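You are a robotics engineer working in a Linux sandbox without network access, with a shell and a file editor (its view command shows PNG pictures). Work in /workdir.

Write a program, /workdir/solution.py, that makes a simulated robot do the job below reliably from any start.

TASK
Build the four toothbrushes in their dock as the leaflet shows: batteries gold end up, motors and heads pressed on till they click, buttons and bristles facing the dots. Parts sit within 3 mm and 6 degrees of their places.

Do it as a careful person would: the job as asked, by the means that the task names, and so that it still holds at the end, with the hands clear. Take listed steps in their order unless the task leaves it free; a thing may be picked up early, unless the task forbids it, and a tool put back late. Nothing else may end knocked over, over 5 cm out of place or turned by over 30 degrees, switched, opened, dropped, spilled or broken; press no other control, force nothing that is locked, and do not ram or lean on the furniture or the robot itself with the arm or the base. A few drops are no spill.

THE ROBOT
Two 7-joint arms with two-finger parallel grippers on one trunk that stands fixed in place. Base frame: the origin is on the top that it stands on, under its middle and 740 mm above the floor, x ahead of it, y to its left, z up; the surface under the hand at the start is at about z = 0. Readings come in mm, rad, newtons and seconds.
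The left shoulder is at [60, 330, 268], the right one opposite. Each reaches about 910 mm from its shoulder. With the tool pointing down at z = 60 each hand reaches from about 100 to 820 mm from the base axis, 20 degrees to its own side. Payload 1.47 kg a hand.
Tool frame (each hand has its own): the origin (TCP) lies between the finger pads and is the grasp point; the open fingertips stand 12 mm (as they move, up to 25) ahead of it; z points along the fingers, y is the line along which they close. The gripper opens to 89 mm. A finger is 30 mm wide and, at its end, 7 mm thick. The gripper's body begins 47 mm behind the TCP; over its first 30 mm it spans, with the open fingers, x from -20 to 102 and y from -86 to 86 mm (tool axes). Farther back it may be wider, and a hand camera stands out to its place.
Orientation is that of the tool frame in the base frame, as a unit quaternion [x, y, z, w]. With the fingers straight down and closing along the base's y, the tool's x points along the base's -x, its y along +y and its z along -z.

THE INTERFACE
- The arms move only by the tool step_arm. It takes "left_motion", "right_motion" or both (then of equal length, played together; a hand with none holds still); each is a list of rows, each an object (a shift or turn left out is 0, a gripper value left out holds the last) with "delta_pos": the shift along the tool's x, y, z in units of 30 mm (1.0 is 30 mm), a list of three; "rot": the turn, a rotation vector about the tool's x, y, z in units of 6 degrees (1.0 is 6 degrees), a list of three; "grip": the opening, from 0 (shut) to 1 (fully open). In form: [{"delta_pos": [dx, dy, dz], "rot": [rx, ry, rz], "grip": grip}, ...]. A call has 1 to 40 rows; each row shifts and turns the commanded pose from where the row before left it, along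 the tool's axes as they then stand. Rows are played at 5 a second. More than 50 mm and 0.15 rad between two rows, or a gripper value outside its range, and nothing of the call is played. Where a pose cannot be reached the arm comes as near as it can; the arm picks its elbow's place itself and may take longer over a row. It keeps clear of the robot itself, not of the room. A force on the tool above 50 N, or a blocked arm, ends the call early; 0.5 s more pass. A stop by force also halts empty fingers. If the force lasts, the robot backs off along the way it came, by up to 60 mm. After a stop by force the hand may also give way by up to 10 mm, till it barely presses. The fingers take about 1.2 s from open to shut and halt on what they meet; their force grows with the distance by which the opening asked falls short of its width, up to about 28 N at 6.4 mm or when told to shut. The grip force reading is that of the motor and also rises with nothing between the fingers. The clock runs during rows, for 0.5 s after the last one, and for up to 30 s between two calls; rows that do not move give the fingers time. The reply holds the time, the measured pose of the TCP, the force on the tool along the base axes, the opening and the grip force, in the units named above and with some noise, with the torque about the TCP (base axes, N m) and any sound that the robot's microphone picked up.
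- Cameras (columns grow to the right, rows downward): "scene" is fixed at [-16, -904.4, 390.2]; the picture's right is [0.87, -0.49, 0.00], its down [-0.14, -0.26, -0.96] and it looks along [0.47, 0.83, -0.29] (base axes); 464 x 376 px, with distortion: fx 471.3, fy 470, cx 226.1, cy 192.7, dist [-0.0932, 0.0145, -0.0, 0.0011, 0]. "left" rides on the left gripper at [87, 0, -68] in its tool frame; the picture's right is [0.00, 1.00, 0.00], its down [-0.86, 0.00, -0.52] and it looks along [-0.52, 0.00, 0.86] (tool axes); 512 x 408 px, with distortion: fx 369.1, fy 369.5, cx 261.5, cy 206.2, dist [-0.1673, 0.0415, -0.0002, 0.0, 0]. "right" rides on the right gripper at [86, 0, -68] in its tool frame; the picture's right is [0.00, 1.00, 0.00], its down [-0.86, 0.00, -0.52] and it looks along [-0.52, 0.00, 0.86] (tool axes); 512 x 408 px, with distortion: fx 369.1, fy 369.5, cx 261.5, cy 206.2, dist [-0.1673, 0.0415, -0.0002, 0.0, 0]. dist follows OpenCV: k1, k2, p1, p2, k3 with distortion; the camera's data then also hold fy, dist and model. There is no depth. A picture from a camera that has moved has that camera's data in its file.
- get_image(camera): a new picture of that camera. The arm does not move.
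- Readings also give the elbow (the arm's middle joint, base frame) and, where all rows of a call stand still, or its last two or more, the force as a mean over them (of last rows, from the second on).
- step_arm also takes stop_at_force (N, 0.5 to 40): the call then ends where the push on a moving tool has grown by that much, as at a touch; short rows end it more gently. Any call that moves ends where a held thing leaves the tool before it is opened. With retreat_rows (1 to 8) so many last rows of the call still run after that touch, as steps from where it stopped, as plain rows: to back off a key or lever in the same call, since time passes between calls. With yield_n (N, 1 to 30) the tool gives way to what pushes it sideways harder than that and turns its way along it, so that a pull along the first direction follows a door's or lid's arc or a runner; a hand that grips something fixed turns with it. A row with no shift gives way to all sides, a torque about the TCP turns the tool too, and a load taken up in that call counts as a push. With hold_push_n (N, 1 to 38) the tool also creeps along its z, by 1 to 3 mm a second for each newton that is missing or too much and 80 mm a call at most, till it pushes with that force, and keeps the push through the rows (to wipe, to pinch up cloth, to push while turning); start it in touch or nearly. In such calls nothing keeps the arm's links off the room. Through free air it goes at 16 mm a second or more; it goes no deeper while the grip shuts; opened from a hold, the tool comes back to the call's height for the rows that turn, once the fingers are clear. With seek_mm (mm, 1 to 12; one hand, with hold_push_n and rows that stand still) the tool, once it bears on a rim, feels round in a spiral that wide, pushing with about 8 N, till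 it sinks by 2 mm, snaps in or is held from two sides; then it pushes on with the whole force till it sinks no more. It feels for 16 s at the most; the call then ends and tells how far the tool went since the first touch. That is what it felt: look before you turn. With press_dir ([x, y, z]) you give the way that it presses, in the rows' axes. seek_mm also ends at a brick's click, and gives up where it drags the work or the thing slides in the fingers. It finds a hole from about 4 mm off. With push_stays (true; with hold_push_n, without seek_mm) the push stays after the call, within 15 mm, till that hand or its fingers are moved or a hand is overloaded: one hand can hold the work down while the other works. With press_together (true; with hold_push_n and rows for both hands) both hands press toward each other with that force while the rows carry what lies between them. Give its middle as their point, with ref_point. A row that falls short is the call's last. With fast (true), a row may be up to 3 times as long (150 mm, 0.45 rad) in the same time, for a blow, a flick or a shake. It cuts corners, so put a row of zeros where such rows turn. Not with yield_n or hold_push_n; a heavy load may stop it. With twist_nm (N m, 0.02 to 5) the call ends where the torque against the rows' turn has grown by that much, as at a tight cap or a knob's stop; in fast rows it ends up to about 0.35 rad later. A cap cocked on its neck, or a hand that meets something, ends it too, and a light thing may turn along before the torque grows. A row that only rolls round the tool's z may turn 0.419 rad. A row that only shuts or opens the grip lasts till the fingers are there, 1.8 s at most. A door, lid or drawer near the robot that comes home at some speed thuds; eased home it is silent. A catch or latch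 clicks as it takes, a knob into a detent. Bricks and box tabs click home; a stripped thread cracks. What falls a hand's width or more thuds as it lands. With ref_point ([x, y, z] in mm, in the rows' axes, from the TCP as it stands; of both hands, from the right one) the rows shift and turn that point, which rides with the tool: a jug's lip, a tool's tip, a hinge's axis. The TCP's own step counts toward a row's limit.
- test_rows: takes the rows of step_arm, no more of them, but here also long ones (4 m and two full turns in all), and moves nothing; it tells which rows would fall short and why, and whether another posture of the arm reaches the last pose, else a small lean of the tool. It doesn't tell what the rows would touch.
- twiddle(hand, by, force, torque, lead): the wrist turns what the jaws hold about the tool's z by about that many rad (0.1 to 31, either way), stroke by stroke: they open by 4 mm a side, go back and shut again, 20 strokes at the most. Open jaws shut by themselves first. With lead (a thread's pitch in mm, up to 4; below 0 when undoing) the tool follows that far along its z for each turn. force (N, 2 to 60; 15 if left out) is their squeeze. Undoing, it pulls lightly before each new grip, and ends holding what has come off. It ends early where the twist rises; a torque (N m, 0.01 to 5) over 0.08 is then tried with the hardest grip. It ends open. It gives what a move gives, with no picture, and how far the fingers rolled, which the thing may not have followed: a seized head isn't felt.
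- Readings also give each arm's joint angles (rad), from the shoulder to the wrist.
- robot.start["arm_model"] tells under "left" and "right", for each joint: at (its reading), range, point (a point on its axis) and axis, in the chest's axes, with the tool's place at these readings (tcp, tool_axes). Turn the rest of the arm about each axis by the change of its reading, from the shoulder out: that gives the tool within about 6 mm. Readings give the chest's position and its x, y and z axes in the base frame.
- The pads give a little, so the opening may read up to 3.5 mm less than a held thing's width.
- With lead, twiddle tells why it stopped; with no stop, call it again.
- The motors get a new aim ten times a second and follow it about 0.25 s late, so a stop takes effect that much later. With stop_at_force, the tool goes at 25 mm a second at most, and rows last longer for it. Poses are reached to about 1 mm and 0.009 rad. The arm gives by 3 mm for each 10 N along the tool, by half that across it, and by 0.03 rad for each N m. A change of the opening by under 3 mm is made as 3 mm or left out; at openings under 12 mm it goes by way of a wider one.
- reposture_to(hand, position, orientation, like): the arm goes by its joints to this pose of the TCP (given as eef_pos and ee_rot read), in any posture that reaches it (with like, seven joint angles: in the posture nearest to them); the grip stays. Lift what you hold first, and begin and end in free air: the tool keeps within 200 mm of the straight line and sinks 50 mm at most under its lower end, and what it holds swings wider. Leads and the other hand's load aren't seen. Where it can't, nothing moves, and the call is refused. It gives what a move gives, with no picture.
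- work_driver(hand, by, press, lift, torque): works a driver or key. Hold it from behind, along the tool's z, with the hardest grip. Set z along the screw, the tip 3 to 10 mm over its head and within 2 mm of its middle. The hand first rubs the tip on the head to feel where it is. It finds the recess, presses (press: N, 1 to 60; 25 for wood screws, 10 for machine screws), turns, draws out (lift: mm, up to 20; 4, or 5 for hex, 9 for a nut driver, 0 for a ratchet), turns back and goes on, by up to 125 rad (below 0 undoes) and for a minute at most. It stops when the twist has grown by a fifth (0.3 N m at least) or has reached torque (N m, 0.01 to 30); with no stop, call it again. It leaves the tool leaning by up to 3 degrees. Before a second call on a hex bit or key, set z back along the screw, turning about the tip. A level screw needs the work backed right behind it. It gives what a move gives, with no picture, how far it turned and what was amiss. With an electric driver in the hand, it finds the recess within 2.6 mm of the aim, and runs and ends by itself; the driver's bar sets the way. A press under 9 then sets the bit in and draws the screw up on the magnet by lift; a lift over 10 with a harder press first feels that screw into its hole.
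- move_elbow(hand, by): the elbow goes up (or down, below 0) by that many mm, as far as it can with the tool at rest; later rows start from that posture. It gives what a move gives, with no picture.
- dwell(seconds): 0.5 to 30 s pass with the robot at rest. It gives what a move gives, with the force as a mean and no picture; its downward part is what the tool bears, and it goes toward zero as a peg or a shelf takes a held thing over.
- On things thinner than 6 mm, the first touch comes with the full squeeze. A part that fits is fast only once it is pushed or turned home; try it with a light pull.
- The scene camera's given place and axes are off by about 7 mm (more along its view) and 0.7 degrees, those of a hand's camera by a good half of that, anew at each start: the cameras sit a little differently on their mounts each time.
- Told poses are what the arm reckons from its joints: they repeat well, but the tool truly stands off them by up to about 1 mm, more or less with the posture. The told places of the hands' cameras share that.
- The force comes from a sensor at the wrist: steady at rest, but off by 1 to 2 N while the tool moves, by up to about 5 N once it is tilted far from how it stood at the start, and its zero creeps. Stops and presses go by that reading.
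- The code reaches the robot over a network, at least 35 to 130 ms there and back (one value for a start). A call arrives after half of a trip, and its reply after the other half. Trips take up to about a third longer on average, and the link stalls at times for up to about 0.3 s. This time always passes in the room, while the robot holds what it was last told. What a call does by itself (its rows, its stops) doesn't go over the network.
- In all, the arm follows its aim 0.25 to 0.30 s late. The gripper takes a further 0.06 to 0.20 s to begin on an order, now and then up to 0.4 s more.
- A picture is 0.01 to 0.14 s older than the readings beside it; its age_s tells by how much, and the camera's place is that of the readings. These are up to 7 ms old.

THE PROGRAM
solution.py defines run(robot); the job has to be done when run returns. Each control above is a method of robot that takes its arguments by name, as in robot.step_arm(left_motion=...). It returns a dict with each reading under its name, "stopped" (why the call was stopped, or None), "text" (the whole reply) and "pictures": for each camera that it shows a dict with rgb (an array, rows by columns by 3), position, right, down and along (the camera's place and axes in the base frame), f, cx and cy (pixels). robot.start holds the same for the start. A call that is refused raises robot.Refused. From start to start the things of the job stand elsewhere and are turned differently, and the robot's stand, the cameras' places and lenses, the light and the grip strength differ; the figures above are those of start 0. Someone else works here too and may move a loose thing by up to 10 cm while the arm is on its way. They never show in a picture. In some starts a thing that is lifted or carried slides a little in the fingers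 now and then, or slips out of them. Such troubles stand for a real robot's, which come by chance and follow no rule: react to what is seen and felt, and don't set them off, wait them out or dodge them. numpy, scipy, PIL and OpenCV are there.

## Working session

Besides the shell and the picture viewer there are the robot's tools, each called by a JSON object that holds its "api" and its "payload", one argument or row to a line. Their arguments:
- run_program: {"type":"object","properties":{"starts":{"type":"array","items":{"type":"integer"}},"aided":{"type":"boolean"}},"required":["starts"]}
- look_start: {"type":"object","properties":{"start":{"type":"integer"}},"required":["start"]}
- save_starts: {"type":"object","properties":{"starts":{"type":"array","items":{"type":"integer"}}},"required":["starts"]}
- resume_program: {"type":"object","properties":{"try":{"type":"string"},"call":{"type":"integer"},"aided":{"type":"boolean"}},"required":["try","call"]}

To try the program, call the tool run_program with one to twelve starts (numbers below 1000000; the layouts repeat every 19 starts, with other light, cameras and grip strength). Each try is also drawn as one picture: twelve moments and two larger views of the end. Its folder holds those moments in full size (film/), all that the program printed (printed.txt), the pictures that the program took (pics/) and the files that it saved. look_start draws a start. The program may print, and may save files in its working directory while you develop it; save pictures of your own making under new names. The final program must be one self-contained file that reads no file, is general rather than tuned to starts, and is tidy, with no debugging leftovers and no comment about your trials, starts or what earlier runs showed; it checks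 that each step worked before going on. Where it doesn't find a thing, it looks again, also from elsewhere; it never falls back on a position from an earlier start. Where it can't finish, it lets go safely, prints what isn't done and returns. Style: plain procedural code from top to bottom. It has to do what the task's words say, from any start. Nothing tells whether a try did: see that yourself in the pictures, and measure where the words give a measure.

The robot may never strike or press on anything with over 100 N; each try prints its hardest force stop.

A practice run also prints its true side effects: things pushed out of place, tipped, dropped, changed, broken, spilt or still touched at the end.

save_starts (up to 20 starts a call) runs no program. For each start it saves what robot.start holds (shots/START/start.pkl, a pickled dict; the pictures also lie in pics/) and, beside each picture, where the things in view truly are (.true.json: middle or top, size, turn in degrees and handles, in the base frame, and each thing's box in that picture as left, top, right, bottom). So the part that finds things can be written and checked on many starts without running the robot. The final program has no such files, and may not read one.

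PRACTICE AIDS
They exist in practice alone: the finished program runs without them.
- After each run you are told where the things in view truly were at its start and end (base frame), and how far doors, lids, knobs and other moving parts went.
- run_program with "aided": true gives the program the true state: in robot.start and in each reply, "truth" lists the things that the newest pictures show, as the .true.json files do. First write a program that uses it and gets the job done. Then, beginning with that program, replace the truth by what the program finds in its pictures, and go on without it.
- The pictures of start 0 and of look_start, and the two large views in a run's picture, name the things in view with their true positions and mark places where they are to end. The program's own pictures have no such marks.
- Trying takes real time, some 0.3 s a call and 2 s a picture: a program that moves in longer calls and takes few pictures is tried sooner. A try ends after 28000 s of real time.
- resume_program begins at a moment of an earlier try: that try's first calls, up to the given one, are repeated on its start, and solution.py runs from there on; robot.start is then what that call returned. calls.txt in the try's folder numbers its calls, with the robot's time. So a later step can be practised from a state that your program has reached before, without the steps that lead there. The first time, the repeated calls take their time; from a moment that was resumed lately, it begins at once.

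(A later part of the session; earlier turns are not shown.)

{"api": "run_program", "payload": {
  "starts": [265,263,231,232,233,234]
}}

```text
start 265: the program ran to its end; ended at 3075 s after 2065 calls; force stops 0; side effects: none; picture: runs/063_start265/film.png
truly, at the start (base frame, mm): blue brush handle middle [297.0, 353.0, 51.0], turned -24.0 degrees; toothbrush battery middle [247.0, 216.0, 37.0], turned -32.0 degrees; yellow name ring middle [259.0, -390.0, 17.0], turned -118.0 degrees; pink brush handle middle [377.0, 44.0, 51.0], turned -73.0 degrees; toothbrush battery middle [128.0, 206.0, 7.0], turned -89.0 degrees; green name ring middle [81.0, -256.0, 5.0], turned 146.0 degrees; orange brush handle middle [388.0, 492.0, 12.0], turned 176.0 degrees; toothbrush battery middle [126.0, 257.0, 7.0], turned 88.0 degrees; purple name ring middle [258.0, -222.0, 17.0], turned -94.0 degrees; teal brush handle middle [409.0, 250.0, 51.0], turned 104.0 degrees; toothbrush battery middle [267.0, 396.0, 37.0], turned -90.0 degrees; red name ring middle [42.0, -121.0, 5.0], turned -88.0 degrees; blue brush motor middle [495.0, -213.0, 13.0], turned 15.0 degrees; blue brush head middle [310.0, -294.0, 50.0], turned -90.0 degrees; pink brush motor middle [456.0, -361.0, 24.0], turned 168.0 degrees; pink brush head middle [310.0, -170.0, 50.0], turned -90.0 degrees
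truly, at the end (base frame, mm): blue brush handle middle [280.0, 110.0, 59.0], turned -118.0 degrees; yellow name ring middle [279.0, 110.0, 149.0], turned -118.0 degrees; pink brush handle middle [280.0, 50.0, 59.0], turned -72.0 degrees; toothbrush battery middle [280.0, 50.0, 87.0], turned 11.0 degrees; green name ring middle [280.0, 50.0, 149.0], turned 121.0 degrees; orange brush handle middle [280.0, -9.0, 59.0], turned 80.0 degrees; toothbrush battery middle [280.0, -10.0, 87.0], turned -64.0 degrees; purple name ring middle [280.0, -10.0, 149.0], turned -111.0 degrees; teal brush handle middle [281.0, -69.0, 59.0], turned 125.0 degrees; toothbrush battery middle [281.0, -70.0, 87.0], turned -88.0 degrees; red name ring middle [280.0, -69.0, 149.0], turned -90.0 degrees; blue brush motor middle [280.0, 110.0, 135.0], turned -89.0 degrees; blue brush head middle [277.0, 110.0, 192.0], turned -89.0 degrees; pink brush motor middle [280.0, 50.0, 135.0], turned -90.0 degrees; pink brush head middle [278.0, 50.0, 192.0], turned -90.0 degrees; orange brush motor middle [280.0, -9.0, 135.0], turned -89.0 degrees
Setback: the blue handle slipped out of the fingers
Setback: the teal handle slipped out of the fingers
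Setback: there is no way to grip the green ring
Setback: the fingers missed the green ring
Setback: there is no way to grip the green ring
Setback: the fingers missed the purple ring
All four toothbrushes are built.

start 263: the program ran to its end; ended at 2938 s after 1931 calls; force stops 0; side effects: none; picture: runs/063_start263/film.png
truly, at the start (base frame, mm): blue brush handle middle [326.0, 177.0, 51.0], turned 64.0 degrees; toothbrush battery middle [182.0, 203.0, 25.0], turned 157.0 degrees; yellow name ring middle [197.0, -308.0, 10.0], turned -76.0 degrees; pink brush handle middle [494.0, 103.0, 51.0], turned -154.0 degrees; toothbrush battery middle [225.0, 241.0, 37.0], turned -67.0 degrees; green name ring middle [264.0, -388.0, 17.0], turned -112.0 degrees; orange brush handle middle [509.0, 411.0, 51.0], turned -175.0 degrees; toothbrush battery middle [274.0, 219.0, 37.0], turned -150.0 degrees; teal brush handle middle [381.0, 365.0, 51.0], turned 71.0 degrees; toothbrush battery middle [317.0, 396.0, 37.0], turned -90.0 degrees; red name ring middle [245.0, -196.0, 17.0], turned -126.0 degrees; blue brush motor middle [534.0, -236.0, 12.0], turned -4.0 degrees; blue brush head middle [360.0, -294.0, 50.0], turned -90.0 degrees; pink brush motor middle [453.0, -304.0, 25.0], turned -112.0 degrees; pink brush head middle [360.0, -170.0, 50.0], turned -90.0 degrees; orange brush motor middle [466.0, -94.0, 25.0], turned 29.0 degrees
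truly, at the end (base frame, mm): blue brush handle middle [330.0, 111.0, 59.0], turned 63.0 degrees; yellow name ring middle [330.0, 110.0, 149.0], turned 77.0 degrees; pink brush handle middle [330.0, 50.0, 59.0], turned -153.0 degrees; green name ring middle [330.0, 50.0, 149.0], turned 159.0 degrees; orange brush handle middle [330.0, -10.0, 59.0], turned -177.0 degrees; purple name ring middle [330.0, -10.0, 149.0], turned 97.0 degrees; teal brush handle middle [331.0, -70.0, 59.0], turned 71.0 degrees; red name ring middle [245.0, -196.0, 17.0], turned -126.0 degrees; blue brush motor middle [330.0, 111.0, 135.0], turned -89.0 degrees; blue brush head middle [328.0, 110.0, 192.0], turned -89.0 degrees; pink brush motor middle [330.0, 50.0, 135.0], turned -90.0 degrees; pink brush head middle [328.0, 50.0, 192.0], turned -89.0 degrees; orange brush motor middle [330.0, -10.0, 135.0], turned -90.0 degrees; orange brush head middle [328.0, -10.0, 192.0], turned -89.0 degrees; teal brush motor middle [506.0, -309.0, 24.0], turned -101.0 degrees; teal brush head middle [360.0, -232.0, 50.0], turned -90.0 degrees
Setback: the gold battery is not where it was
Setback: the gold battery slipped out of the fingers
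Setback: the fingers missed the gold battery
Setback: there is no way to grip the gold battery
Setback: the gold battery is not where it was
Setback: the fingers missed the gold battery
Setback: the fingers missed the gold battery
Setback: the fingers missed the gold battery
Setback: the fingers missed the gold battery
Setback: the fingers missed the gold battery
Not done: gold battery of brush 4, teal motor of brush 4, red ring of brush 4, teal head of brush 4

start 231: the program ran to its end; ended at 2141 s after 1514 calls; force stops 0; side effects: none; picture: runs/063_start231/film.png
truly, at the start (base frame, mm): blue brush handle middle [451.0, 418.0, 51.0], turned -166.0 degrees; toothbrush battery middle [199.0, 210.0, 25.0], turned -94.0 degrees; yellow name ring middle [239.0, -322.0, 17.0], turned -178.0 degrees; pink brush handle middle [410.0, 34.0, 51.0], turned 1.0 degrees; toothbrush battery middle [308.0, 423.0, 37.0], turned 75.0 degrees; green name ring middle [327.0, -384.0, 17.0], turned -4.0 degrees; orange brush handle middle [497.0, 286.0, 51.0], turned 178.0 degrees; toothbrush battery middle [309.0, 362.0, 37.0], turned 97.0 degrees; purple name ring middle [314.0, -224.0, 17.0], turned 77.0 degrees; teal brush handle middle [353.0, 310.0, 51.0], turned 167.0 degrees; toothbrush battery middle [303.0, 231.0, 37.0], turned 62.0 degrees; red name ring middle [236.0, -100.0, 17.0], turned -54.0 degrees; blue brush motor middle [452.0, -124.0, 25.0], turned -177.0 degrees; blue brush head middle [360.0, -294.0, 50.0], turned -90.0 degrees; pink brush motor middle [466.0, -266.0, 25.0], turned 118.0 degrees; pink brush head middle [360.0, -170.0, 50.0], turned -90.0 degrees
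truly, at the end (base frame, mm): blue brush handle middle [330.0, 111.0, 59.0], turned -165.0 degrees; yellow name ring middle [331.0, 111.0, 149.0], turned -179.0 degrees; pink brush handle middle [331.0, 51.0, 59.0], turned 1.0 degrees; toothbrush battery middle [331.0, 110.0, 87.0], turned 85.0 degrees; green name ring middle [331.0, 51.0, 149.0], turned 59.0 degrees; orange brush handle middle [330.0, -10.0, 59.0], turned 178.0 degrees; toothbrush battery middle [330.0, -10.0, 87.0], turned 106.0 degrees; purple name ring middle [330.0, -10.0, 149.0], turned 78.0 degrees; teal brush handle middle [330.0, -69.0, 59.0], turned 165.0 degrees; toothbrush battery middle [331.0, 51.0, 87.0], turned 51.0 degrees; red name ring middle [331.0, -70.0, 149.0], turned -54.0 degrees; blue brush motor middle [330.0, 111.0, 135.0], turned -90.0 degrees; blue brush head middle [328.0, 110.0, 192.0], turned -87.0 degrees; pink brush motor middle [331.0, 51.0, 135.0], turned -90.0 degrees; pink brush head middle [328.0, 50.0, 192.0], turned -87.0 degrees; orange brush motor middle [330.0, -10.0, 135.0], turned -89.0 degrees
Setback: the gold battery is not where it was
Setback: the green ring is not where it was
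Setback: there is no way to grip the green ring
All four toothbrushes are built.

start 232: the program ran to its end; ended at 2009 s after 1522 calls; force stops 0; side effects: none; picture: runs/063_start232/film.png
truly, at the start (base frame, mm): blue brush handle middle [402.0, 222.0, 51.0], turned -141.0 degrees; toothbrush battery middle [234.0, 71.0, 37.0], turned -40.0 degrees; yellow name ring middle [247.0, -542.0, 17.0], turned -80.0 degrees; pink brush handle middle [478.0, 55.0, 51.0], turned -11.0 degrees; toothbrush battery middle [317.0, 122.0, 37.0], turned -90.0 degrees; green name ring middle [313.0, -405.0, 17.0], turned 75.0 degrees; orange brush handle middle [352.0, 64.0, 51.0], turned 165.0 degrees; toothbrush battery middle [279.0, 54.0, 37.0], turned 44.0 degrees; purple name ring middle [234.0, -346.0, 17.0], turned 123.0 degrees; teal brush handle middle [502.0, 248.0, 51.0], turned 69.0 degrees; toothbrush battery middle [317.0, 246.0, 37.0], turned -90.0 degrees; red name ring middle [306.0, -280.0, 17.0], turned -100.0 degrees; blue brush motor middle [480.0, -272.0, 24.0], turned -131.0 degrees; blue brush head middle [360.0, -444.0, 50.0], turned -90.0 degrees; pink brush motor middle [463.0, -566.0, 16.0], turned -15.0 degrees; pink brush head middle [360.0, -320.0, 50.0], turned -90.0 degrees
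truly, at the end (base frame, mm): blue brush handle middle [330.0, -39.0, 59.0], turned -143.0 degrees; toothbrush battery middle [330.0, -160.0, 87.0], turned -34.0 degrees; yellow name ring middle [330.0, -40.0, 149.0], turned -80.0 degrees; pink brush handle middle [331.0, -99.0, 59.0], turned -10.0 degrees; green name ring middle [331.0, -99.0, 149.0], turned 76.0 degrees; orange brush handle middle [330.0, -159.0, 59.0], turned 117.0 degrees; toothbrush battery middle [330.0, -219.0, 87.0], turned 43.0 degrees; purple name ring middle [331.0, -159.0, 149.0], turned 123.0 degrees; teal brush handle middle [330.0, -219.0, 59.0], turned 68.0 degrees; toothbrush battery middle [331.0, -99.0, 87.0], turned -88.0 degrees; red name ring middle [331.0, -219.0, 149.0], turned -26.0 degrees; blue brush motor middle [330.0, -39.0, 135.0], turned -89.0 degrees; blue brush head middle [328.0, -39.0, 192.0], turned -90.0 degrees; pink brush motor middle [331.0, -99.0, 135.0], turned -87.0 degrees; pink brush head middle [328.0, -99.0, 192.0], turned -90.0 degrees; orange brush motor middle [330.0, -159.0, 135.0], turned -88.0 degrees
Setback: the orange handle slipped out of the fingers
All four toothbrushes are built.

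start 233: the program ran to its end; ended at 2197 s after 1641 calls; force stops 0; side effects: none; picture: runs/063_start233/film.png
truly, at the start (base frame, mm): blue brush handle middle [336.0, 349.0, 51.0], turned -144.0 degrees; toothbrush battery middle [191.0, -66.0, 37.0], turned -88.0 degrees; yellow name ring middle [66.0, -241.0, 5.0], turned 119.0 degrees; pink brush handle middle [412.0, 28.0, 51.0], turned 6.0 degrees; toothbrush battery middle [203.0, 226.0, 37.0], turned -171.0 degrees; green name ring middle [273.0, -350.0, 17.0], turned 96.0 degrees; orange brush handle middle [508.0, 307.0, 12.0], turned -107.0 degrees; toothbrush battery middle [263.0, 250.0, 37.0], turned 114.0 degrees; purple name ring middle [148.0, -106.0, 10.0], turned -92.0 degrees; teal brush handle middle [326.0, 432.0, 51.0], turned -26.0 degrees; toothbrush battery middle [267.0, 396.0, 37.0], turned -90.0 degrees; red name ring middle [184.0, -148.0, 17.0], turned -18.0 degrees; blue brush motor middle [444.0, -53.0, 24.0], turned 169.0 degrees; blue brush head middle [310.0, -294.0, 50.0], turned -90.0 degrees; pink brush motor middle [353.0, -287.0, 24.0], turned -166.0 degrees; pink brush head middle [310.0, -170.0, 50.0], turned -90.0 degrees
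truly, at the end (base frame, mm): blue brush handle middle [280.0, 111.0, 59.0], turned -144.0 degrees; yellow name ring middle [280.0, 111.0, 149.0], turned -151.0 degrees; pink brush handle middle [280.0, 50.0, 59.0], turned 4.0 degrees; toothbrush battery middle [280.0, -69.0, 87.0], turned -172.0 degrees; green name ring middle [280.0, 51.0, 149.0], turned 81.0 degrees; orange brush handle middle [280.0, -10.0, 59.0], turned -80.0 degrees; toothbrush battery middle [280.0, -9.0, 87.0], turned 117.0 degrees; purple name ring middle [279.0, -9.0, 149.0], turned 90.0 degrees; teal brush handle middle [281.0, -69.0, 59.0], turned -29.0 degrees; toothbrush battery middle [281.0, 50.0, 87.0], turned -91.0 degrees; red name ring middle [280.0, -70.0, 149.0], turned -19.0 degrees; blue brush motor middle [280.0, 111.0, 135.0], turned -89.0 degrees; blue brush head middle [277.0, 111.0, 192.0], turned -90.0 degrees; pink brush motor middle [280.0, 50.0, 135.0], turned -89.0 degrees; pink brush head middle [278.0, 50.0, 192.0], turned -90.0 degrees; orange brush motor middle [280.0, -10.0, 135.0], turned -89.0 degrees
All four toothbrushes are built.

start 234: the program ran to its end; ended at 2036 s after 1482 calls; force stops 0; side effects: none; picture: runs/063_start234/film.png
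truly, at the start (base frame, mm): blue brush handle middle [449.0, 267.0, 51.0], turned 80.0 degrees; toothbrush battery middle [178.0, 221.0, 7.0], turned -91.0 degrees; yellow name ring middle [305.0, -325.0, 17.0], turned 123.0 degrees; pink brush handle middle [442.0, 53.0, 51.0], turned -111.0 degrees; toothbrush battery middle [292.0, 230.0, 37.0], turned -96.0 degrees; green name ring middle [322.0, -392.0, 17.0], turned -101.0 degrees; orange brush handle middle [347.0, 396.0, 51.0], turned -142.0 degrees; toothbrush battery middle [317.0, 334.0, 37.0], turned -90.0 degrees; purple name ring middle [142.0, -168.0, 5.0], turned -67.0 degrees; teal brush handle middle [516.0, 355.0, 51.0], turned 107.0 degrees; toothbrush battery middle [305.0, 367.0, 37.0], turned -24.0 degrees; red name ring middle [184.0, -106.0, 5.0], turned 44.0 degrees; blue brush motor middle [460.0, -62.0, 25.0], turned -161.0 degrees; blue brush head middle [360.0, -294.0, 50.0], turned -90.0 degrees; pink brush motor middle [407.0, -246.0, 25.0], turned 174.0 degrees; pink brush head middle [360.0, -170.0, 50.0], turned -90.0 degrees
truly, at the end (base frame, mm): blue brush handle middle [329.0, 111.0, 59.0], turned 79.0 degrees; toothbrush battery middle [331.0, -10.0, 87.0], turned -171.0 degrees; yellow name ring middle [329.0, 111.0, 149.0], turned 126.0 degrees; pink brush handle middle [331.0, 51.0, 59.0], turned -111.0 degrees; toothbrush battery middle [331.0, -69.0, 87.0], turned -104.0 degrees; green name ring middle [331.0, 51.0, 149.0], turned -98.0 degrees; orange brush handle middle [331.0, -9.0, 59.0], turned -145.0 degrees; toothbrush battery middle [330.0, 51.0, 87.0], turned -91.0 degrees; purple name ring middle [330.0, -9.0, 149.0], turned -82.0 degrees; teal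 brush handle middle [331.0, -69.0, 59.0], turned 107.0 degrees; red name ring middle [331.0, -70.0, 149.0], turned 45.0 degrees; blue brush motor middle [329.0, 111.0, 135.0], turned -89.0 degrees; blue brush head middle [327.0, 111.0, 192.0], turned -90.0 degrees; pink brush motor middle [331.0, 51.0, 135.0], turned -89.0 degrees; pink brush head middle [328.0, 51.0, 192.0], turned -90.0 degrees; orange brush motor middle [331.0, -9.0, 135.0], turned -89.0 degrees
Setback: the fingers missed the gold battery
All four toothbrushes are built.
```

View /workdir/runs/063_start263/film.png

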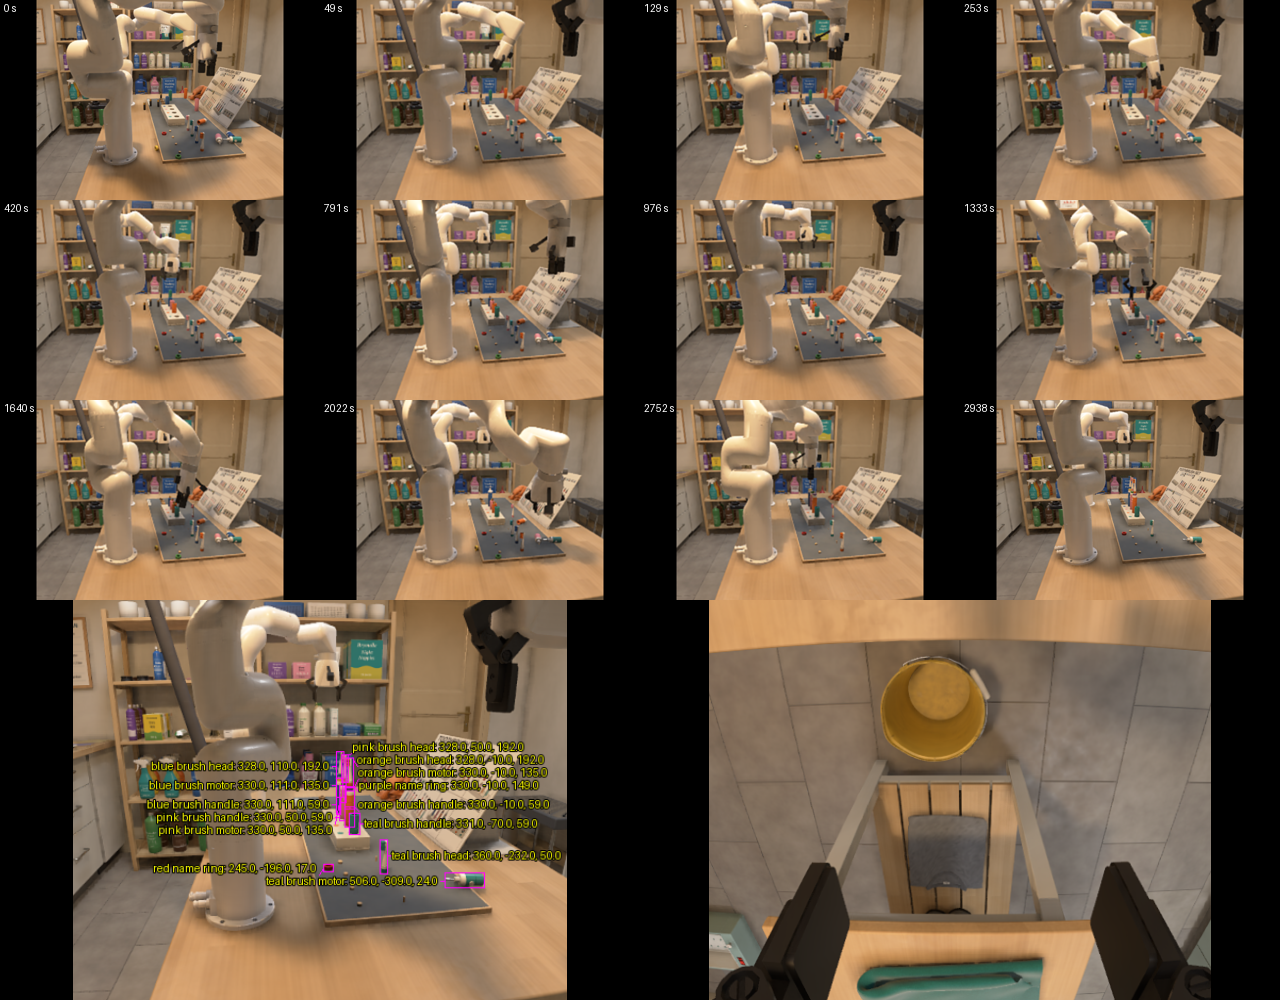

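```bash
cd /workdir && cat dev/seq.py; cat dev/restate.py | head -50; ls runs/063_start263/pics | wc -l; ls runs/063_start263/pics | head -5; cat runs/063_start263/pics/$(ls runs/063_start263/pics | grep json | head -1)
```

```text
import glob,json,os,sys,numpy as np
r=sys.argv[1];lo,hi=int(sys.argv[2]),int(sys.argv[3])
F=sorted(glob.glob(r+'/pics/*.json'),key=lambda f:int(os.path.basename(f).split('_')[0]))
C=[l.split() for l in open(r+'/calls.txt')]
g=[c for c in C if c[3]=='get_image']
F=[f for f in F if not os.path.basename(f).startswith('000')]
m={int(c[0]):f for c,f in zip(g,F)}
prev=0;line=''
for c in C:
    n=int(c[0]);t=float(c[1])
    if lo<=n<=hi:
        if n in m:
            j=json.load(open(m[n]));print(line);line='';print('  #',n,os.path.basename(m[n]),np.round(j['position'],1).tolist(),np.round(j['along'],3).tolist())
        else: line+=' %s%.1f'%({'step_arm':'','dwell':'d','reposture_to':'R','test_rows':'t'}[c[3]],t-prev)
    prev=t
print(line)
"""rebuilds S from the first pictures of a tidy run: restate.py RUN START"""
import sys,glob,json,os,pickle
exec(''.join(open(f).read() for f in sorted(glob.glob('/workdir/src/*.py'))))
r,s=sys.argv[1],sys.argv[2]
st=pickle.load(open(f'/workdir/shots/{s}/start.pkl','rb'))
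S.update(last=st,model=st['arm_model'],chest=np.array(st['chest position']),mount={h:np.zeros(6) for h in SIDE},white={},parts=[],cloths=[],decoys=[],held=None,at_work={})
S.update(dock=(np.array([310.,0,DOCK_TOP]),np.eye(3)),board=(np.array([340.,0,BOARD_TOP]),np.eye(3)),leaflet=(np.array([490.,0,0]),np.eye(3)))
rel={}
for h in SIDE:
    pc=st['pictures'][h];p,R=pose(h);C=np.stack([pc[k] for k in('right','down','along')],1);rel[h]=((np.array(pc['position'])-p)@R,R.T@C)
def load(f):
    j=json.load(open(f));h='left' if 'left' in f else 'right';j['rgb']=cv2.imread(f[:-5]+'.png')[...,::-1].copy()
    C=np.stack([j[k] for k in('right','down','along')],1);R=Rotation.from_matrix(C@rel[h][1].T).as_matrix()
    return make_view(j,h,(np.array(j['position'])-R@rel[h][0],R),88.8)
F=[f for f in sorted(glob.glob(r+'/pics/*.json'),key=lambda f:int(os.path.basename(f).split('_')[0])) if not os.path.basename(f).startswith('000')]
it=iter(F)
def look_from(hand,eye,target,yaw):
    f=next(it);v=load(f);print(os.path.basename(f),hand,np.round(eye),np.round(v['p']));return v
get_bearings()
pickle.dump({k:v for k,v in S.items() if k not in('last',)},open('/workdir/dev/state.pkl','wb'))
for q in S['parts']:print(name(q),q['state'],np.round(middle(q)))
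600
000_left.json
000_left.png
000_right.json
000_right.png
000_scene.json
{"position": [379.6, 225.3, 376.8], "right": [-0.0028, 1.0, -0.0001], "down": [0.8559, 0.0024, 0.5171], "along": [0.5171, 0.0014, -0.8559], "f": 369.1, "cx": 261.5, "cy": 206.2, "fy": 369.5, "dist": [-0.1673, 0.0415, -0.0002, 0.0, 0], "model": "radial", "age_s": 0.12}
```

```bash
cd /workdir && python3 dev/seq.py runs/063_start263 380 1180 | cut -c1-150 | awk '/#/{printf "%s %s %s%s%s al%s%s%s\n",$2,$3,$4,$5,$6,$7,$8,$9}' | head -170
```

```text
383 426_left.json [75.0,204.0,191.6] al[0.64,-0.122,-0.759]
390 433_left.json [239.4,297.2,191.4] al[-0.217,-0.616,-0.757]
396 439_left.json [237.7,109.9,192.3] al[-0.34,0.594,-0.729]
405 449_left.json [184.1,98.2,145.7] al[0.0,0.722,-0.692]
416 460_left.json [227.5,51.0,229.2] al[0.718,0.0,-0.696]
423 467_left.json [226.5,50.1,204.9] al[0.724,0.001,-0.69]
432 477_left.json [191.3,50.7,239.2] al[0.821,0.001,-0.572]
435 480_left.json [167.1,219.9,203.4] al[0.685,0.002,-0.729]
438 483_left.json [329.6,313.6,203.6] al[-0.34,-0.592,-0.731]
441 486_left.json [329.3,125.5,203.7] al[-0.344,0.593,-0.728]
448 493_left.json [189.2,219.1,182.8] al[0.517,0.003,-0.856]
462 508_left.json [311.1,113.2,411.0] al[-0.044,-0.004,-0.999]
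465 511_left.json [336.4,114.2,411.0] al[0.471,0.001,-0.882]
468 514_left.json [340.8,281.2,411.6] al[0.471,0.035,-0.881]
471 517_left.json [298.2,298.6,411.2] al[-0.048,0.038,-0.998]
474 520_left.json [294.5,441.1,412.0] al[-0.068,0.09,-0.994]
477 523_left.json [367.3,472.4,411.9] al[0.442,0.098,-0.892]
483 530_right.json [293.3,-72.2,410.5] al[-0.047,-0.0,-0.999]
486 533_right.json [349.9,-78.1,410.9] al[0.468,0.003,-0.884]
489 536_right.json [373.0,-263.1,410.0] al[0.47,-0.029,-0.882]
492 539_right.json [284.5,-261.0,410.1] al[-0.046,-0.03,-0.998]
495 542_right.json [322.9,-428.3,410.0] al[-0.067,-0.085,-0.994]
499 546_right.json [350.8,-398.6,410.0] al[0.456,-0.077,-0.886]
503 550_right.json [219.6,20.1,291.9] al[0.575,-0.0,-0.818]
509 557_left.json [131.9,186.9,204.0] al[0.615,0.211,-0.76]
512 560_left.json [280.9,334.7,204.1] al[-0.342,-0.59,-0.732]
515 563_left.json [280.5,147.1,204.0] al[-0.343,0.592,-0.729]
522 570_left.json [165.8,258.4,202.0] al[0.27,-0.073,-0.96]
535 584_left.json [270.0,-9.4,274.1] al[0.278,-0.002,-0.961]
542 591_left.json [270.0,-8.7,249.5] al[0.278,-0.002,-0.96]
551 600_left.json [191.1,-9.6,239.4] al[0.82,0.001,-0.572]
555 604_left.json [276.9,97.0,411.9] al[-0.04,0.004,-0.999]
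558 607_left.json [328.3,103.9,412.0] al[0.47,0.001,-0.883]
561 610_left.json [349.6,259.6,411.2] al[0.471,0.028,-0.882]
564 613_left.json [322.3,302.1,411.3] al[-0.05,0.049,-0.998]
567 616_left.json [314.3,451.4,411.9] al[-0.072,0.091,-0.993]
570 620_left.json [373.4,469.0,411.7] al[0.439,0.097,-0.893]
576 626_right.json [284.9,-73.5,410.5] al[-0.043,0.004,-0.999]
579 629_right.json [335.1,-69.9,410.4] al[0.472,0.002,-0.882]
582 632_right.json [338.0,-227.5,410.7] al[0.469,-0.016,-0.883]
585 635_right.json [322.8,-261.4,410.3] al[-0.047,-0.027,-0.998]
589 639_right.json [303.2,-400.0,410.6] al[-0.062,-0.072,-0.996]
592 642_right.json [348.9,-439.3,410.6] al[0.448,-0.085,-0.89]
596 646_right.json [218.2,20.8,290.9] al[0.577,0.002,-0.817]
601 652_right.json [216.1,-111.7,185.3] al[0.683,-0.01,-0.73]
607 658_right.json [431.5,-116.1,186.5] al[-0.684,0.013,-0.73]
613 664_right.json [321.8,-222.1,185.3] al[0.011,0.683,-0.73]
619 670_left.json [310.3,82.7,411.1] al[-0.042,0.002,-0.999]
622 673_left.json [345.5,92.0,411.4] al[0.472,-0.0,-0.882]
625 676_left.json [367.8,270.3,410.9] al[0.468,0.032,-0.883]
628 679_left.json [322.8,293.0,411.2] al[-0.048,0.04,-0.998]
632 683_left.json [322.8,477.4,411.3] al[-0.076,0.101,-0.992]
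635 686_left.json [348.1,455.7,411.5] al[0.448,0.093,-0.889]
641 693_right.json [293.7,-58.2,410.5] al[-0.04,0.004,-0.999]
644 696_right.json [353.5,-55.1,410.6] al[0.469,-0.001,-0.883]
647 699_right.json [367.2,-227.0,410.9] al[0.47,-0.016,-0.883]
650 702_right.json [284.9,-263.5,410.9] al[-0.048,-0.03,-0.998]
653 705_right.json [291.4,-429.1,410.3] al[-0.067,-0.089,-0.994]
656 708_right.json [373.8,-430.5,410.4] al[0.451,-0.085,-0.888]
660 712_right.json [218.5,20.2,291.5] al[0.574,0.001,-0.819]
666 719_left.json [210.7,396.7,203.7] al[0.682,0.001,-0.731]
669 722_left.json [372.9,490.3,203.3] al[-0.343,-0.594,-0.728]
672 725_left.json [373.6,303.3,203.0] al[-0.345,0.591,-0.729]
676 729_left.json [317.9,86.4,410.9] al[-0.043,0.001,-0.999]
679 732_left.json [372.9,94.4,411.3] al[0.472,-0.002,-0.882]
682 735_left.json [364.4,257.4,411.3] al[0.47,0.026,-0.882]
685 738_left.json [310.6,289.0,411.6] al[-0.051,0.037,-0.998]
688 741_left.json [283.4,467.6,411.5] al[-0.075,0.098,-0.992]
691 744_left.json [350.5,452.1,411.7] al[0.447,0.091,-0.89]
697 750_right.json [297.2,-75.9,410.6] al[-0.048,0.0,-0.999]
700 753_right.json [359.0,-45.8,410.7] al[0.472,-0.005,-0.882]
703 756_right.json [339.6,-246.4,411.1] al[0.467,-0.023,-0.884]
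706 760_right.json [325.7,-235.5,410.4] al[-0.046,-0.019,-0.999]
710 764_right.json [294.0,-435.7,410.4] al[-0.069,-0.084,-0.994]
713 767_right.json [366.6,-423.4,411.1] al[0.45,-0.079,-0.89]
717 771_right.json [219.0,20.8,292.2] al[0.575,-0.002,-0.818]
723 777_left.json [210.0,210.7,203.8] al[0.682,0.001,-0.732]
726 780_left.json [372.5,304.9,204.0] al[-0.339,-0.59,-0.732]
729 783_left.json [372.4,116.7,203.8] al[-0.342,0.592,-0.73]
732 786_left.json [291.8,99.7,411.2] al[-0.043,0.005,-0.999]
735 789_left.json [347.2,84.9,411.8] al[0.467,0.002,-0.884]
739 794_left.json [371.1,290.2,411.5] al[0.468,0.041,-0.883]
743 798_left.json [326.5,301.0,411.4] al[-0.052,0.045,-0.998]
747 802_left.json [328.0,451.2,411.3] al[0.448,0.09,-0.89]
753 808_right.json [282.5,-70.5,410.0] al[-0.041,-0.003,-0.999]
756 811_right.json [328.9,-71.6,410.3] al[0.474,0.002,-0.88]
759 814_right.json [357.0,-216.2,410.4] al[0.472,-0.012,-0.881]
762 817_right.json [289.8,-261.5,411.0] al[-0.048,-0.026,-0.998]
765 820_right.json [291.3,-436.2,410.7] al[-0.065,-0.085,-0.994]
768 823_right.json [349.0,-424.7,410.4] al[0.451,-0.085,-0.888]
772 827_right.json [218.4,20.0,291.3] al[0.574,-0.002,-0.819]
777 832_right.json [212.3,-117.6,185.7] al[0.682,0.018,-0.731]
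783 839_right.json [428.4,-111.2,185.5] al[-0.683,-0.02,-0.73]
789 845_right.json [324.0,-222.6,185.6] al[-0.022,0.683,-0.73]
799 855_right.json [323.3,-207.5,153.9] al[-0.0,0.515,-0.857]
815 871_right.json [430.9,-112.3,185.5] al[-0.684,-0.002,-0.73]
821 878_right.json [215.1,-111.5,184.6] al[0.684,-0.001,-0.73]
827 884_right.json [323.2,-3.3,185.9] al[0.002,-0.684,-0.729]
836 893_right.json [433.9,-110.6,185.2] al[-0.686,0.002,-0.728]
842 899_right.json [216.8,-109.0,186.4] al[0.682,-0.005,-0.732]
848 905_right.json [324.2,-1.6,185.5] al[0.002,-0.684,-0.73]
859 916_right.json [329.6,-208.6,153.0] al[0.0,0.518,-0.856]
864 922_right.json [255.3,-169.5,216.2] al[0.684,0.0,-0.729]
867 925_right.json [417.8,-75.5,216.5] al[-0.344,-0.594,-0.728]
870 928_right.json [417.3,-263.7,216.3] al[-0.341,0.594,-0.728]
877 935_right.json [277.3,-169.6,182.8] al[0.521,0.001,-0.854]
883 941_right.json [277.4,-169.1,181.9] al[0.518,-0.001,-0.855]
898 956_right.json [438.3,-111.1,184.3] al[-0.689,0.005,-0.725]
904 963_right.json [222.1,-109.1,186.1] al[0.683,-0.002,-0.731]
910 969_right.json [330.3,-1.5,185.3] al[-0.002,-0.688,-0.726]
921 980_right.json [325.7,-218.7,142.5] al[0.003,0.622,-0.783]
940 1000_right.json [434.9,-110.4,186.0] al[-0.681,0.002,-0.732]
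946 1006_right.json [218.1,-109.5,185.8] al[0.683,-0.002,-0.731]
952 1012_right.json [327.6,-2.6,185.7] al[-0.004,-0.683,-0.73]
963 1023_right.json [328.8,-47.2,165.4] al[0.0,-0.399,-0.917]
982 1043_right.json [436.6,-110.1,185.4] al[-0.686,-0.003,-0.727]
988 1049_right.json [220.5,-110.3,185.2] al[0.685,0.007,-0.729]
994 1055_right.json [326.9,-1.2,184.8] al[0.008,-0.688,-0.726]
1005 1066_right.json [329.3,-217.9,143.6] al[-0.005,0.625,-0.78]
1024 1086_right.json [437.9,-111.5,184.8] al[-0.688,0.003,-0.725]
1030 1092_right.json [221.7,-110.5,185.5] al[0.684,-0.003,-0.73]
1036 1098_right.json [329.3,-3.1,185.6] al[-0.001,-0.683,-0.73]
1047 1109_right.json [327.5,-47.5,165.3] al[0.003,-0.395,-0.919]
1066 1128_right.json [435.0,-110.8,186.7] al[-0.681,0.001,-0.732]
1072 1135_right.json [218.4,-110.1,185.2] al[0.687,0.008,-0.726]
1078 1141_right.json [326.5,-2.2,186.1] al[0.004,-0.683,-0.73]
1089 1152_right.json [328.3,-47.9,165.9] al[0.013,-0.396,-0.918]
1105 1168_right.json [544.3,-142.4,179.2] al[-0.067,-0.68,-0.73]
1108 1171_right.json [523.7,-357.9,178.8] al[0.061,0.682,-0.729]
1111 1174_right.json [426.1,-239.3,179.1] al[0.679,-0.066,-0.731]
1119 1182_right.json [459.1,-228.3,136.2] al[0.514,-0.044,-0.856]
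1129 1192_right.json [459.3,-229.3,136.7] al[0.515,-0.036,-0.857]
1142 1206_right.json [442.5,-90.7,191.2] al[-0.001,-0.682,-0.731]
1145 1209_right.json [442.0,-307.2,191.2] al[0.0,0.684,-0.73]
1148 1212_right.json [333.7,-198.3,191.1] al[0.684,0.001,-0.729]
1156 1220_right.json [441.2,-189.1,200.4] al[-0.0,-0.238,-0.971]
1169 1233_right.json [203.4,110.5,182.2] al[0.965,0.001,-0.262]
1174 1238_right.json [203.2,110.2,157.8] al[0.965,0.001,-0.262]
```

```bash
cd /workdir && cat > dev/mont.py <<'E'
import sys,cv2,numpy as np,glob
r=sys.argv[1];ims=[]
for n in sys.argv[2:]:
    f=glob.glob(f'/workdir/runs/{r}/pics/{n}_*.png')[0];im=cv2.imread(f);im=(255*(im/255.)**0.75).astype(np.uint8)
    cv2.putText(im,n,(5,20),0,0.7,(0,255,255),2);ims.append(im)
while len(ims)%3:ims.append(ims[0]*0)
cv2.imwrite('/workdir/v/a.png',np.vstack([np.hstack(ims[i:i+3]) for i in range(0,len(ims),3)]))
E
python3 dev/mont.py 063_start263 493 508 550 652 658 664 855 916 935 941 980 1023
```

```text
(no output)
```

View /workdir/v/a.png

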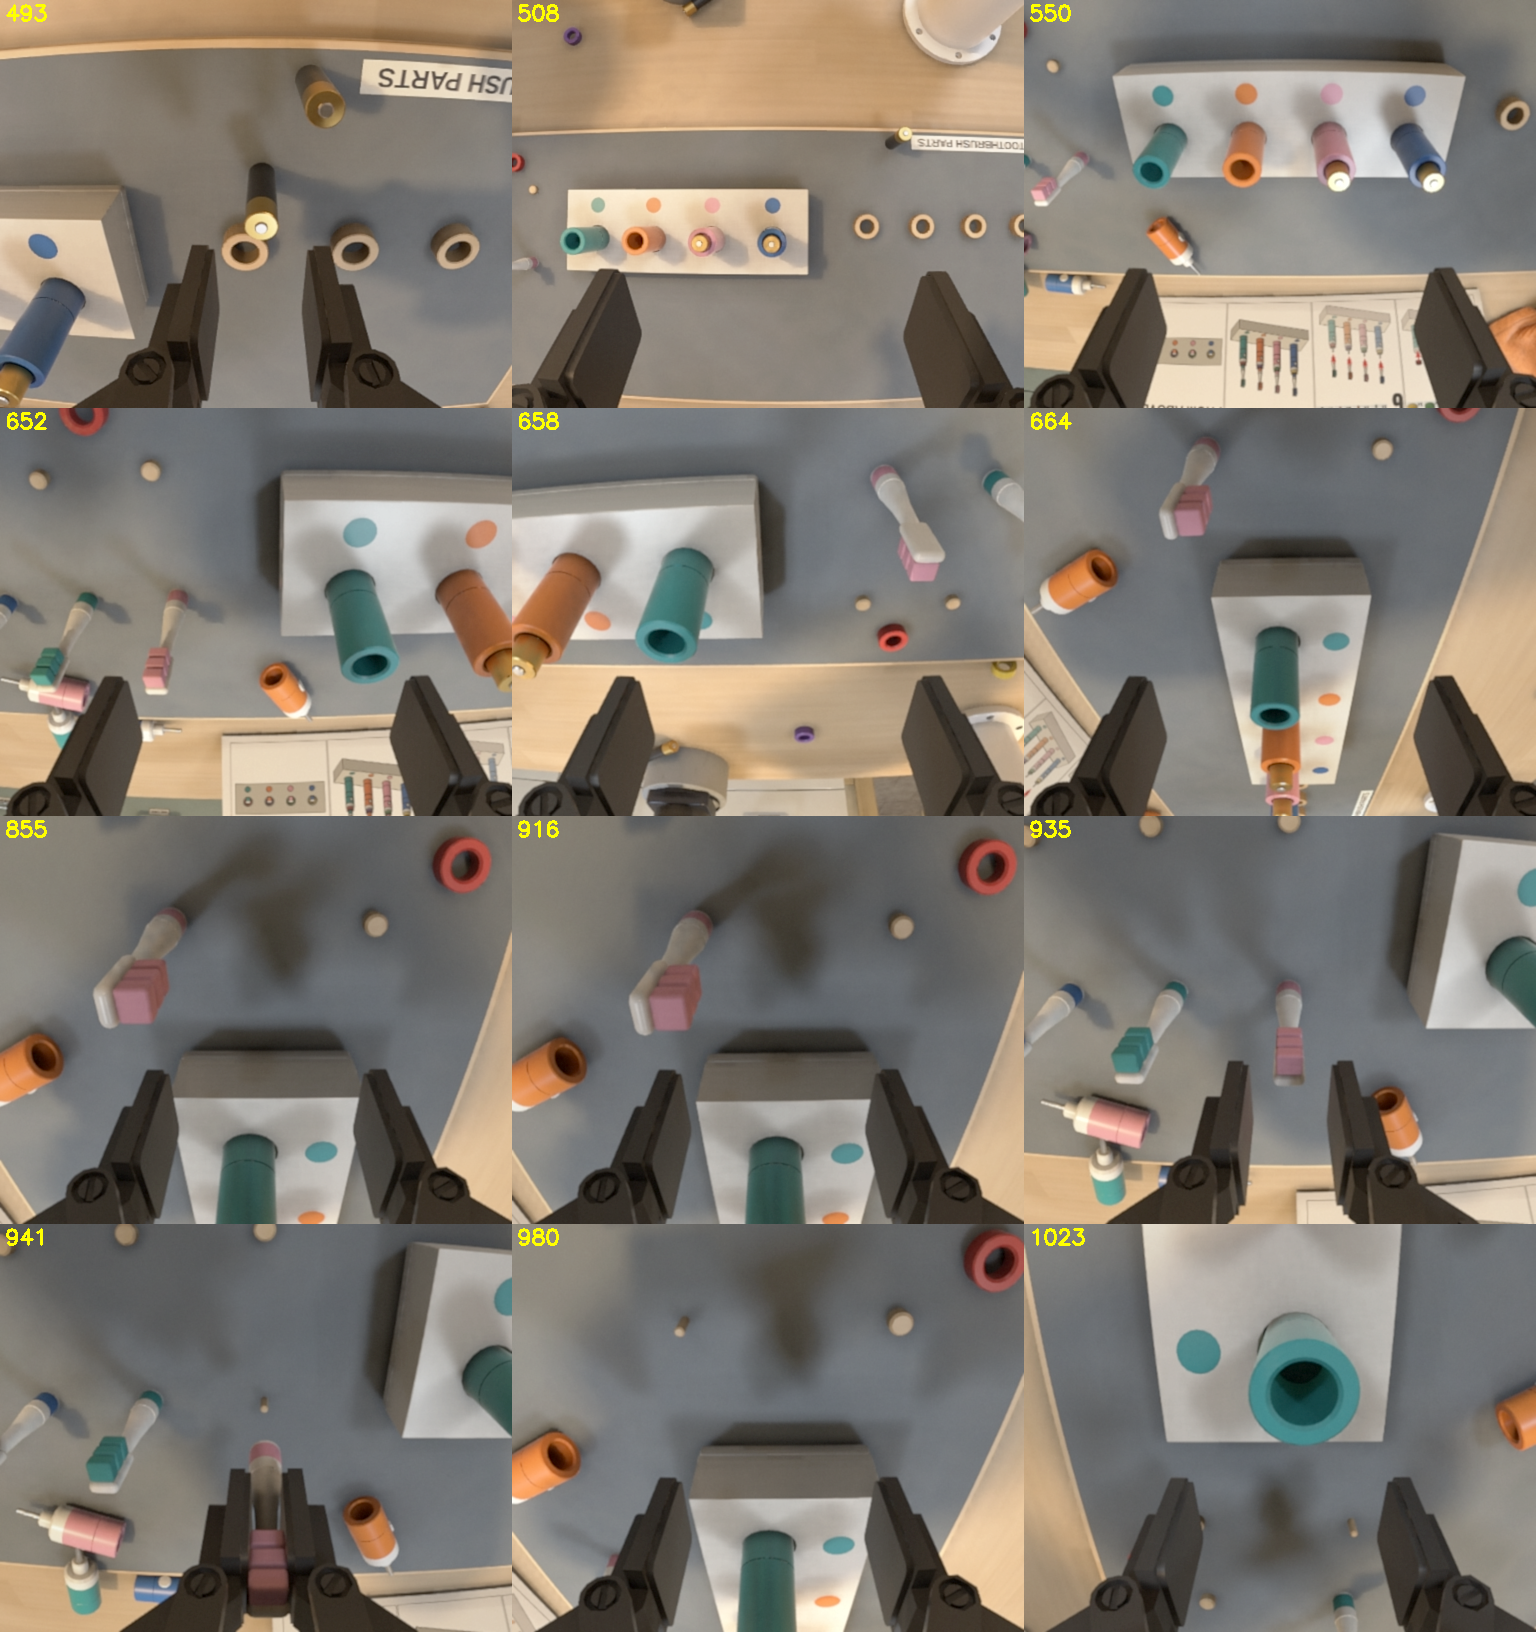

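```bash
cd /workdir && python3 - <<'E'
import cv2,numpy as np,glob
r='063_start263'
def c(n,x,y,w=128,h=102):
    f=glob.glob(f'runs/{r}/pics/{n}_*.png')[0];im=cv2.imread(f);im=(255*(im/255.)**0.7).astype(np.uint8)
    x=int(np.clip(x-w//2,0,512-w));y=int(np.clip(y-h//2,0,408-h))
    o=cv2.resize(im[y:y+h,x:x+w],(512,408),interpolation=cv2.INTER_CUBIC);cv2.putText(o,str(n),(5,20),0,0.7,(0,255,255),2);return o
def f(n):return c(n,256,204,512,408)
cv2.imwrite('v/a.png',np.vstack([np.hstack([c(508,180,20),c(658,160,350),f(530)]),np.hstack([f(626),f(693),f(604)])]))
E
grep -n "def may_hold_part" -A22 src/30_find.py; grep -n "def find_parts" -A60 src/30_find.py
```

```text
81:def may_hold_part(X):
82-    """False for points inside the robot, the leaflet or the towel."""
83-    ok = np.ones(X.shape[:-1], bool)
84-    for band in FLANGES + FOOT:
85-        ok &= np.linalg.norm(X[..., :2] - band.shift, axis=-1) > band.radius
86-    local = (X - S['leaflet'][0]) @ S['leaflet'][1]
87-    ok &= (local[..., 0] < LEAFLET_LEAN * local[..., 2]) | (np.abs(local[..., 1]) > LEAFLET_WIDTH / 2)
88-    for outline_xy in S['cloths']:
89-        cover = np.zeros((400, 800), np.float32)
90-        cv2.fillPoly(cover, [(outline_xy[:, ::-1] / 2.5 + [400, 50]).astype(np.int32)], 1)
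91-        ok &= sample(cover, X[..., 1::-1] / 2.5 + [400, 50]) < 0.5
92-    return ok
93-
94-
95-def search(part, views, centre, half_size):
96-    """The likeliest pose of a part in a region of the table, where no other known part is, and its score."""
97-    kind, colour = part['kind'], part['colour']
98-    masks = [open_to_view(view, others(part)) for view in views]
99-    for view, mask in zip(views, masks):
100-        for dot in DOTS:
101-            blank(mask, view, (dot + 9 * circle(12)) @ S['dock'][1].T + S['dock'][0], 1)
102-    band = SHAPES[kind][-1 if kind == 'head' else 0]
103-    height, rolls = (band.low + band.high) / 2, (0, 90, 180, 270) if kind == 'head' else [0]
240:def find_parts(views, parts):
241-    """Finds these parts anywhere on the table, the clearest first, so that no two share a place."""
242-    for part in parts:
243-        part['state'] = 'lost'
244-    region = (S['board'][0], (400, 620))
245-    guesses = [search(part, views, *region) for part in parts]
246-    while max(guess['score'] for guess in guesses) > FAINT:
247-        best = int(np.argmax([guess['score'] for guess in guesses]))
248-        parts[best].update(guesses[best], state='loose')
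249-        guesses[best] = {'score': 0}
250-        for i, guess in enumerate(guesses):
251-            if guess['score'] and np.linalg.norm(middle({**parts[i], **guess}) - middle(parts[best])) < 60:
252-                guesses[i] = search(parts[i], views, *region)
253-
254-
255-def refine(part, views, give=2):
256-    """Fits a loose part's pose to the edges in these pictures."""
257-    masks = [open_to_view(view, in_front(part)) for view in views]
258-    if abs(part['R'][2, 2]) > 0.9999:
259-        gives = (give, give, 0.2, 0, 0, 2 * give ** 2 * (part['kind'] == 'head'))
260-    else:
261-        gives = (give, give, 0.7 * give, *[(4 if part['kind'] == 'ring' else 1.5) * give] * 3)
262-    part['p'], part['R'], _ = fit_edges(SHAPES[part['kind']], part['p'], part['R'], views, masks, np.eye(3), gives)
263-
264-
265-def shows(part, views):
266-    """How well these pictures show the part in its pose."""
267-    masks = [open_to_view(view, others(part)) for view in views]
268-    return likeness(part['kind'], part['colour'], part['p'][None], part['R'][None], views, masks)[0]
269-
270-
271-def turn_over(part):
272-    part['p'], part['R'] = part['p'] + part['R'][:, 2] * BODY[part['kind']], part['R'] @ np.diag([1, -1, -1])
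273-
274-
275-def bore_shows(handle, views):
276-    """How clearly a bore shows in the handle's upper end: above 0 if it does, 0 if that end is hidden."""
277-    ends = handle['p'] + np.arange(76.5, 80, 0.5)[:, None, None] * handle['R'][:, 2]
278-    across = circle(16) @ handle['R'].T
279-    total, count = 0, 0.02
280-    for view in views:
281-        facing = unit(view['p'] - ends[0, 0]) @ handle['R'][:, 2]
282-        inner, outer = (project(view, ends + radius * across) for radius in (6, 9))
283-        if facing > 0.25 and sample(open_to_view(view, in_front(handle)), outer).min() > 0.9:
284-            steps = np.log((sample(view['lab'][..., 0], outer) + 3) / (sample(view['lab'][..., 0], inner) + 3))
285-            total, count = total + facing ** 2 * (np.median(np.abs(steps), 1).min() - 0.07), count + facing ** 2
286-    return total / count
287-
288-
289-def on_edges(bands, p, R, view, mask):
290-    """How much of the bands' outline lies on edges of the picture that run the same way, for many poses."""
291-    dy, dx = np.gradient(cv2.GaussianBlur(view['lab'], (0, 0), 1.3), axis=(0, 1))
292-    slopes = np.stack([(dx * dx).sum(2), 2 * (dx * dy).sum(2), (dy * dy).sum(2)], 2)
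293-    slopes /= cv2.GaussianBlur(slopes[..., 0] + slopes[..., 2], (0, 0), 3.3)[..., None] + 0.6
294-    lines = [outline(band, p, R, view['p'], 7) for band in bands]
295-    points, normal, length = (np.concatenate(column, 1) for column in zip(*lines))
296-    pixels = project(view, points)
297-    across = unit(project(view, points + 0.1 * normal) - pixels)
298-    strength = np.sqrt(np.maximum((sample(slopes, pixels) * across[..., [0, 0, 1]] * across[..., [0, 1, 1]]).sum(2), 0))
299-    weight = np.minimum(length, 25) * sample(mask, pixels)
300-    return (weight * strength).sum(1) / (weight.sum(1) + 20)
```

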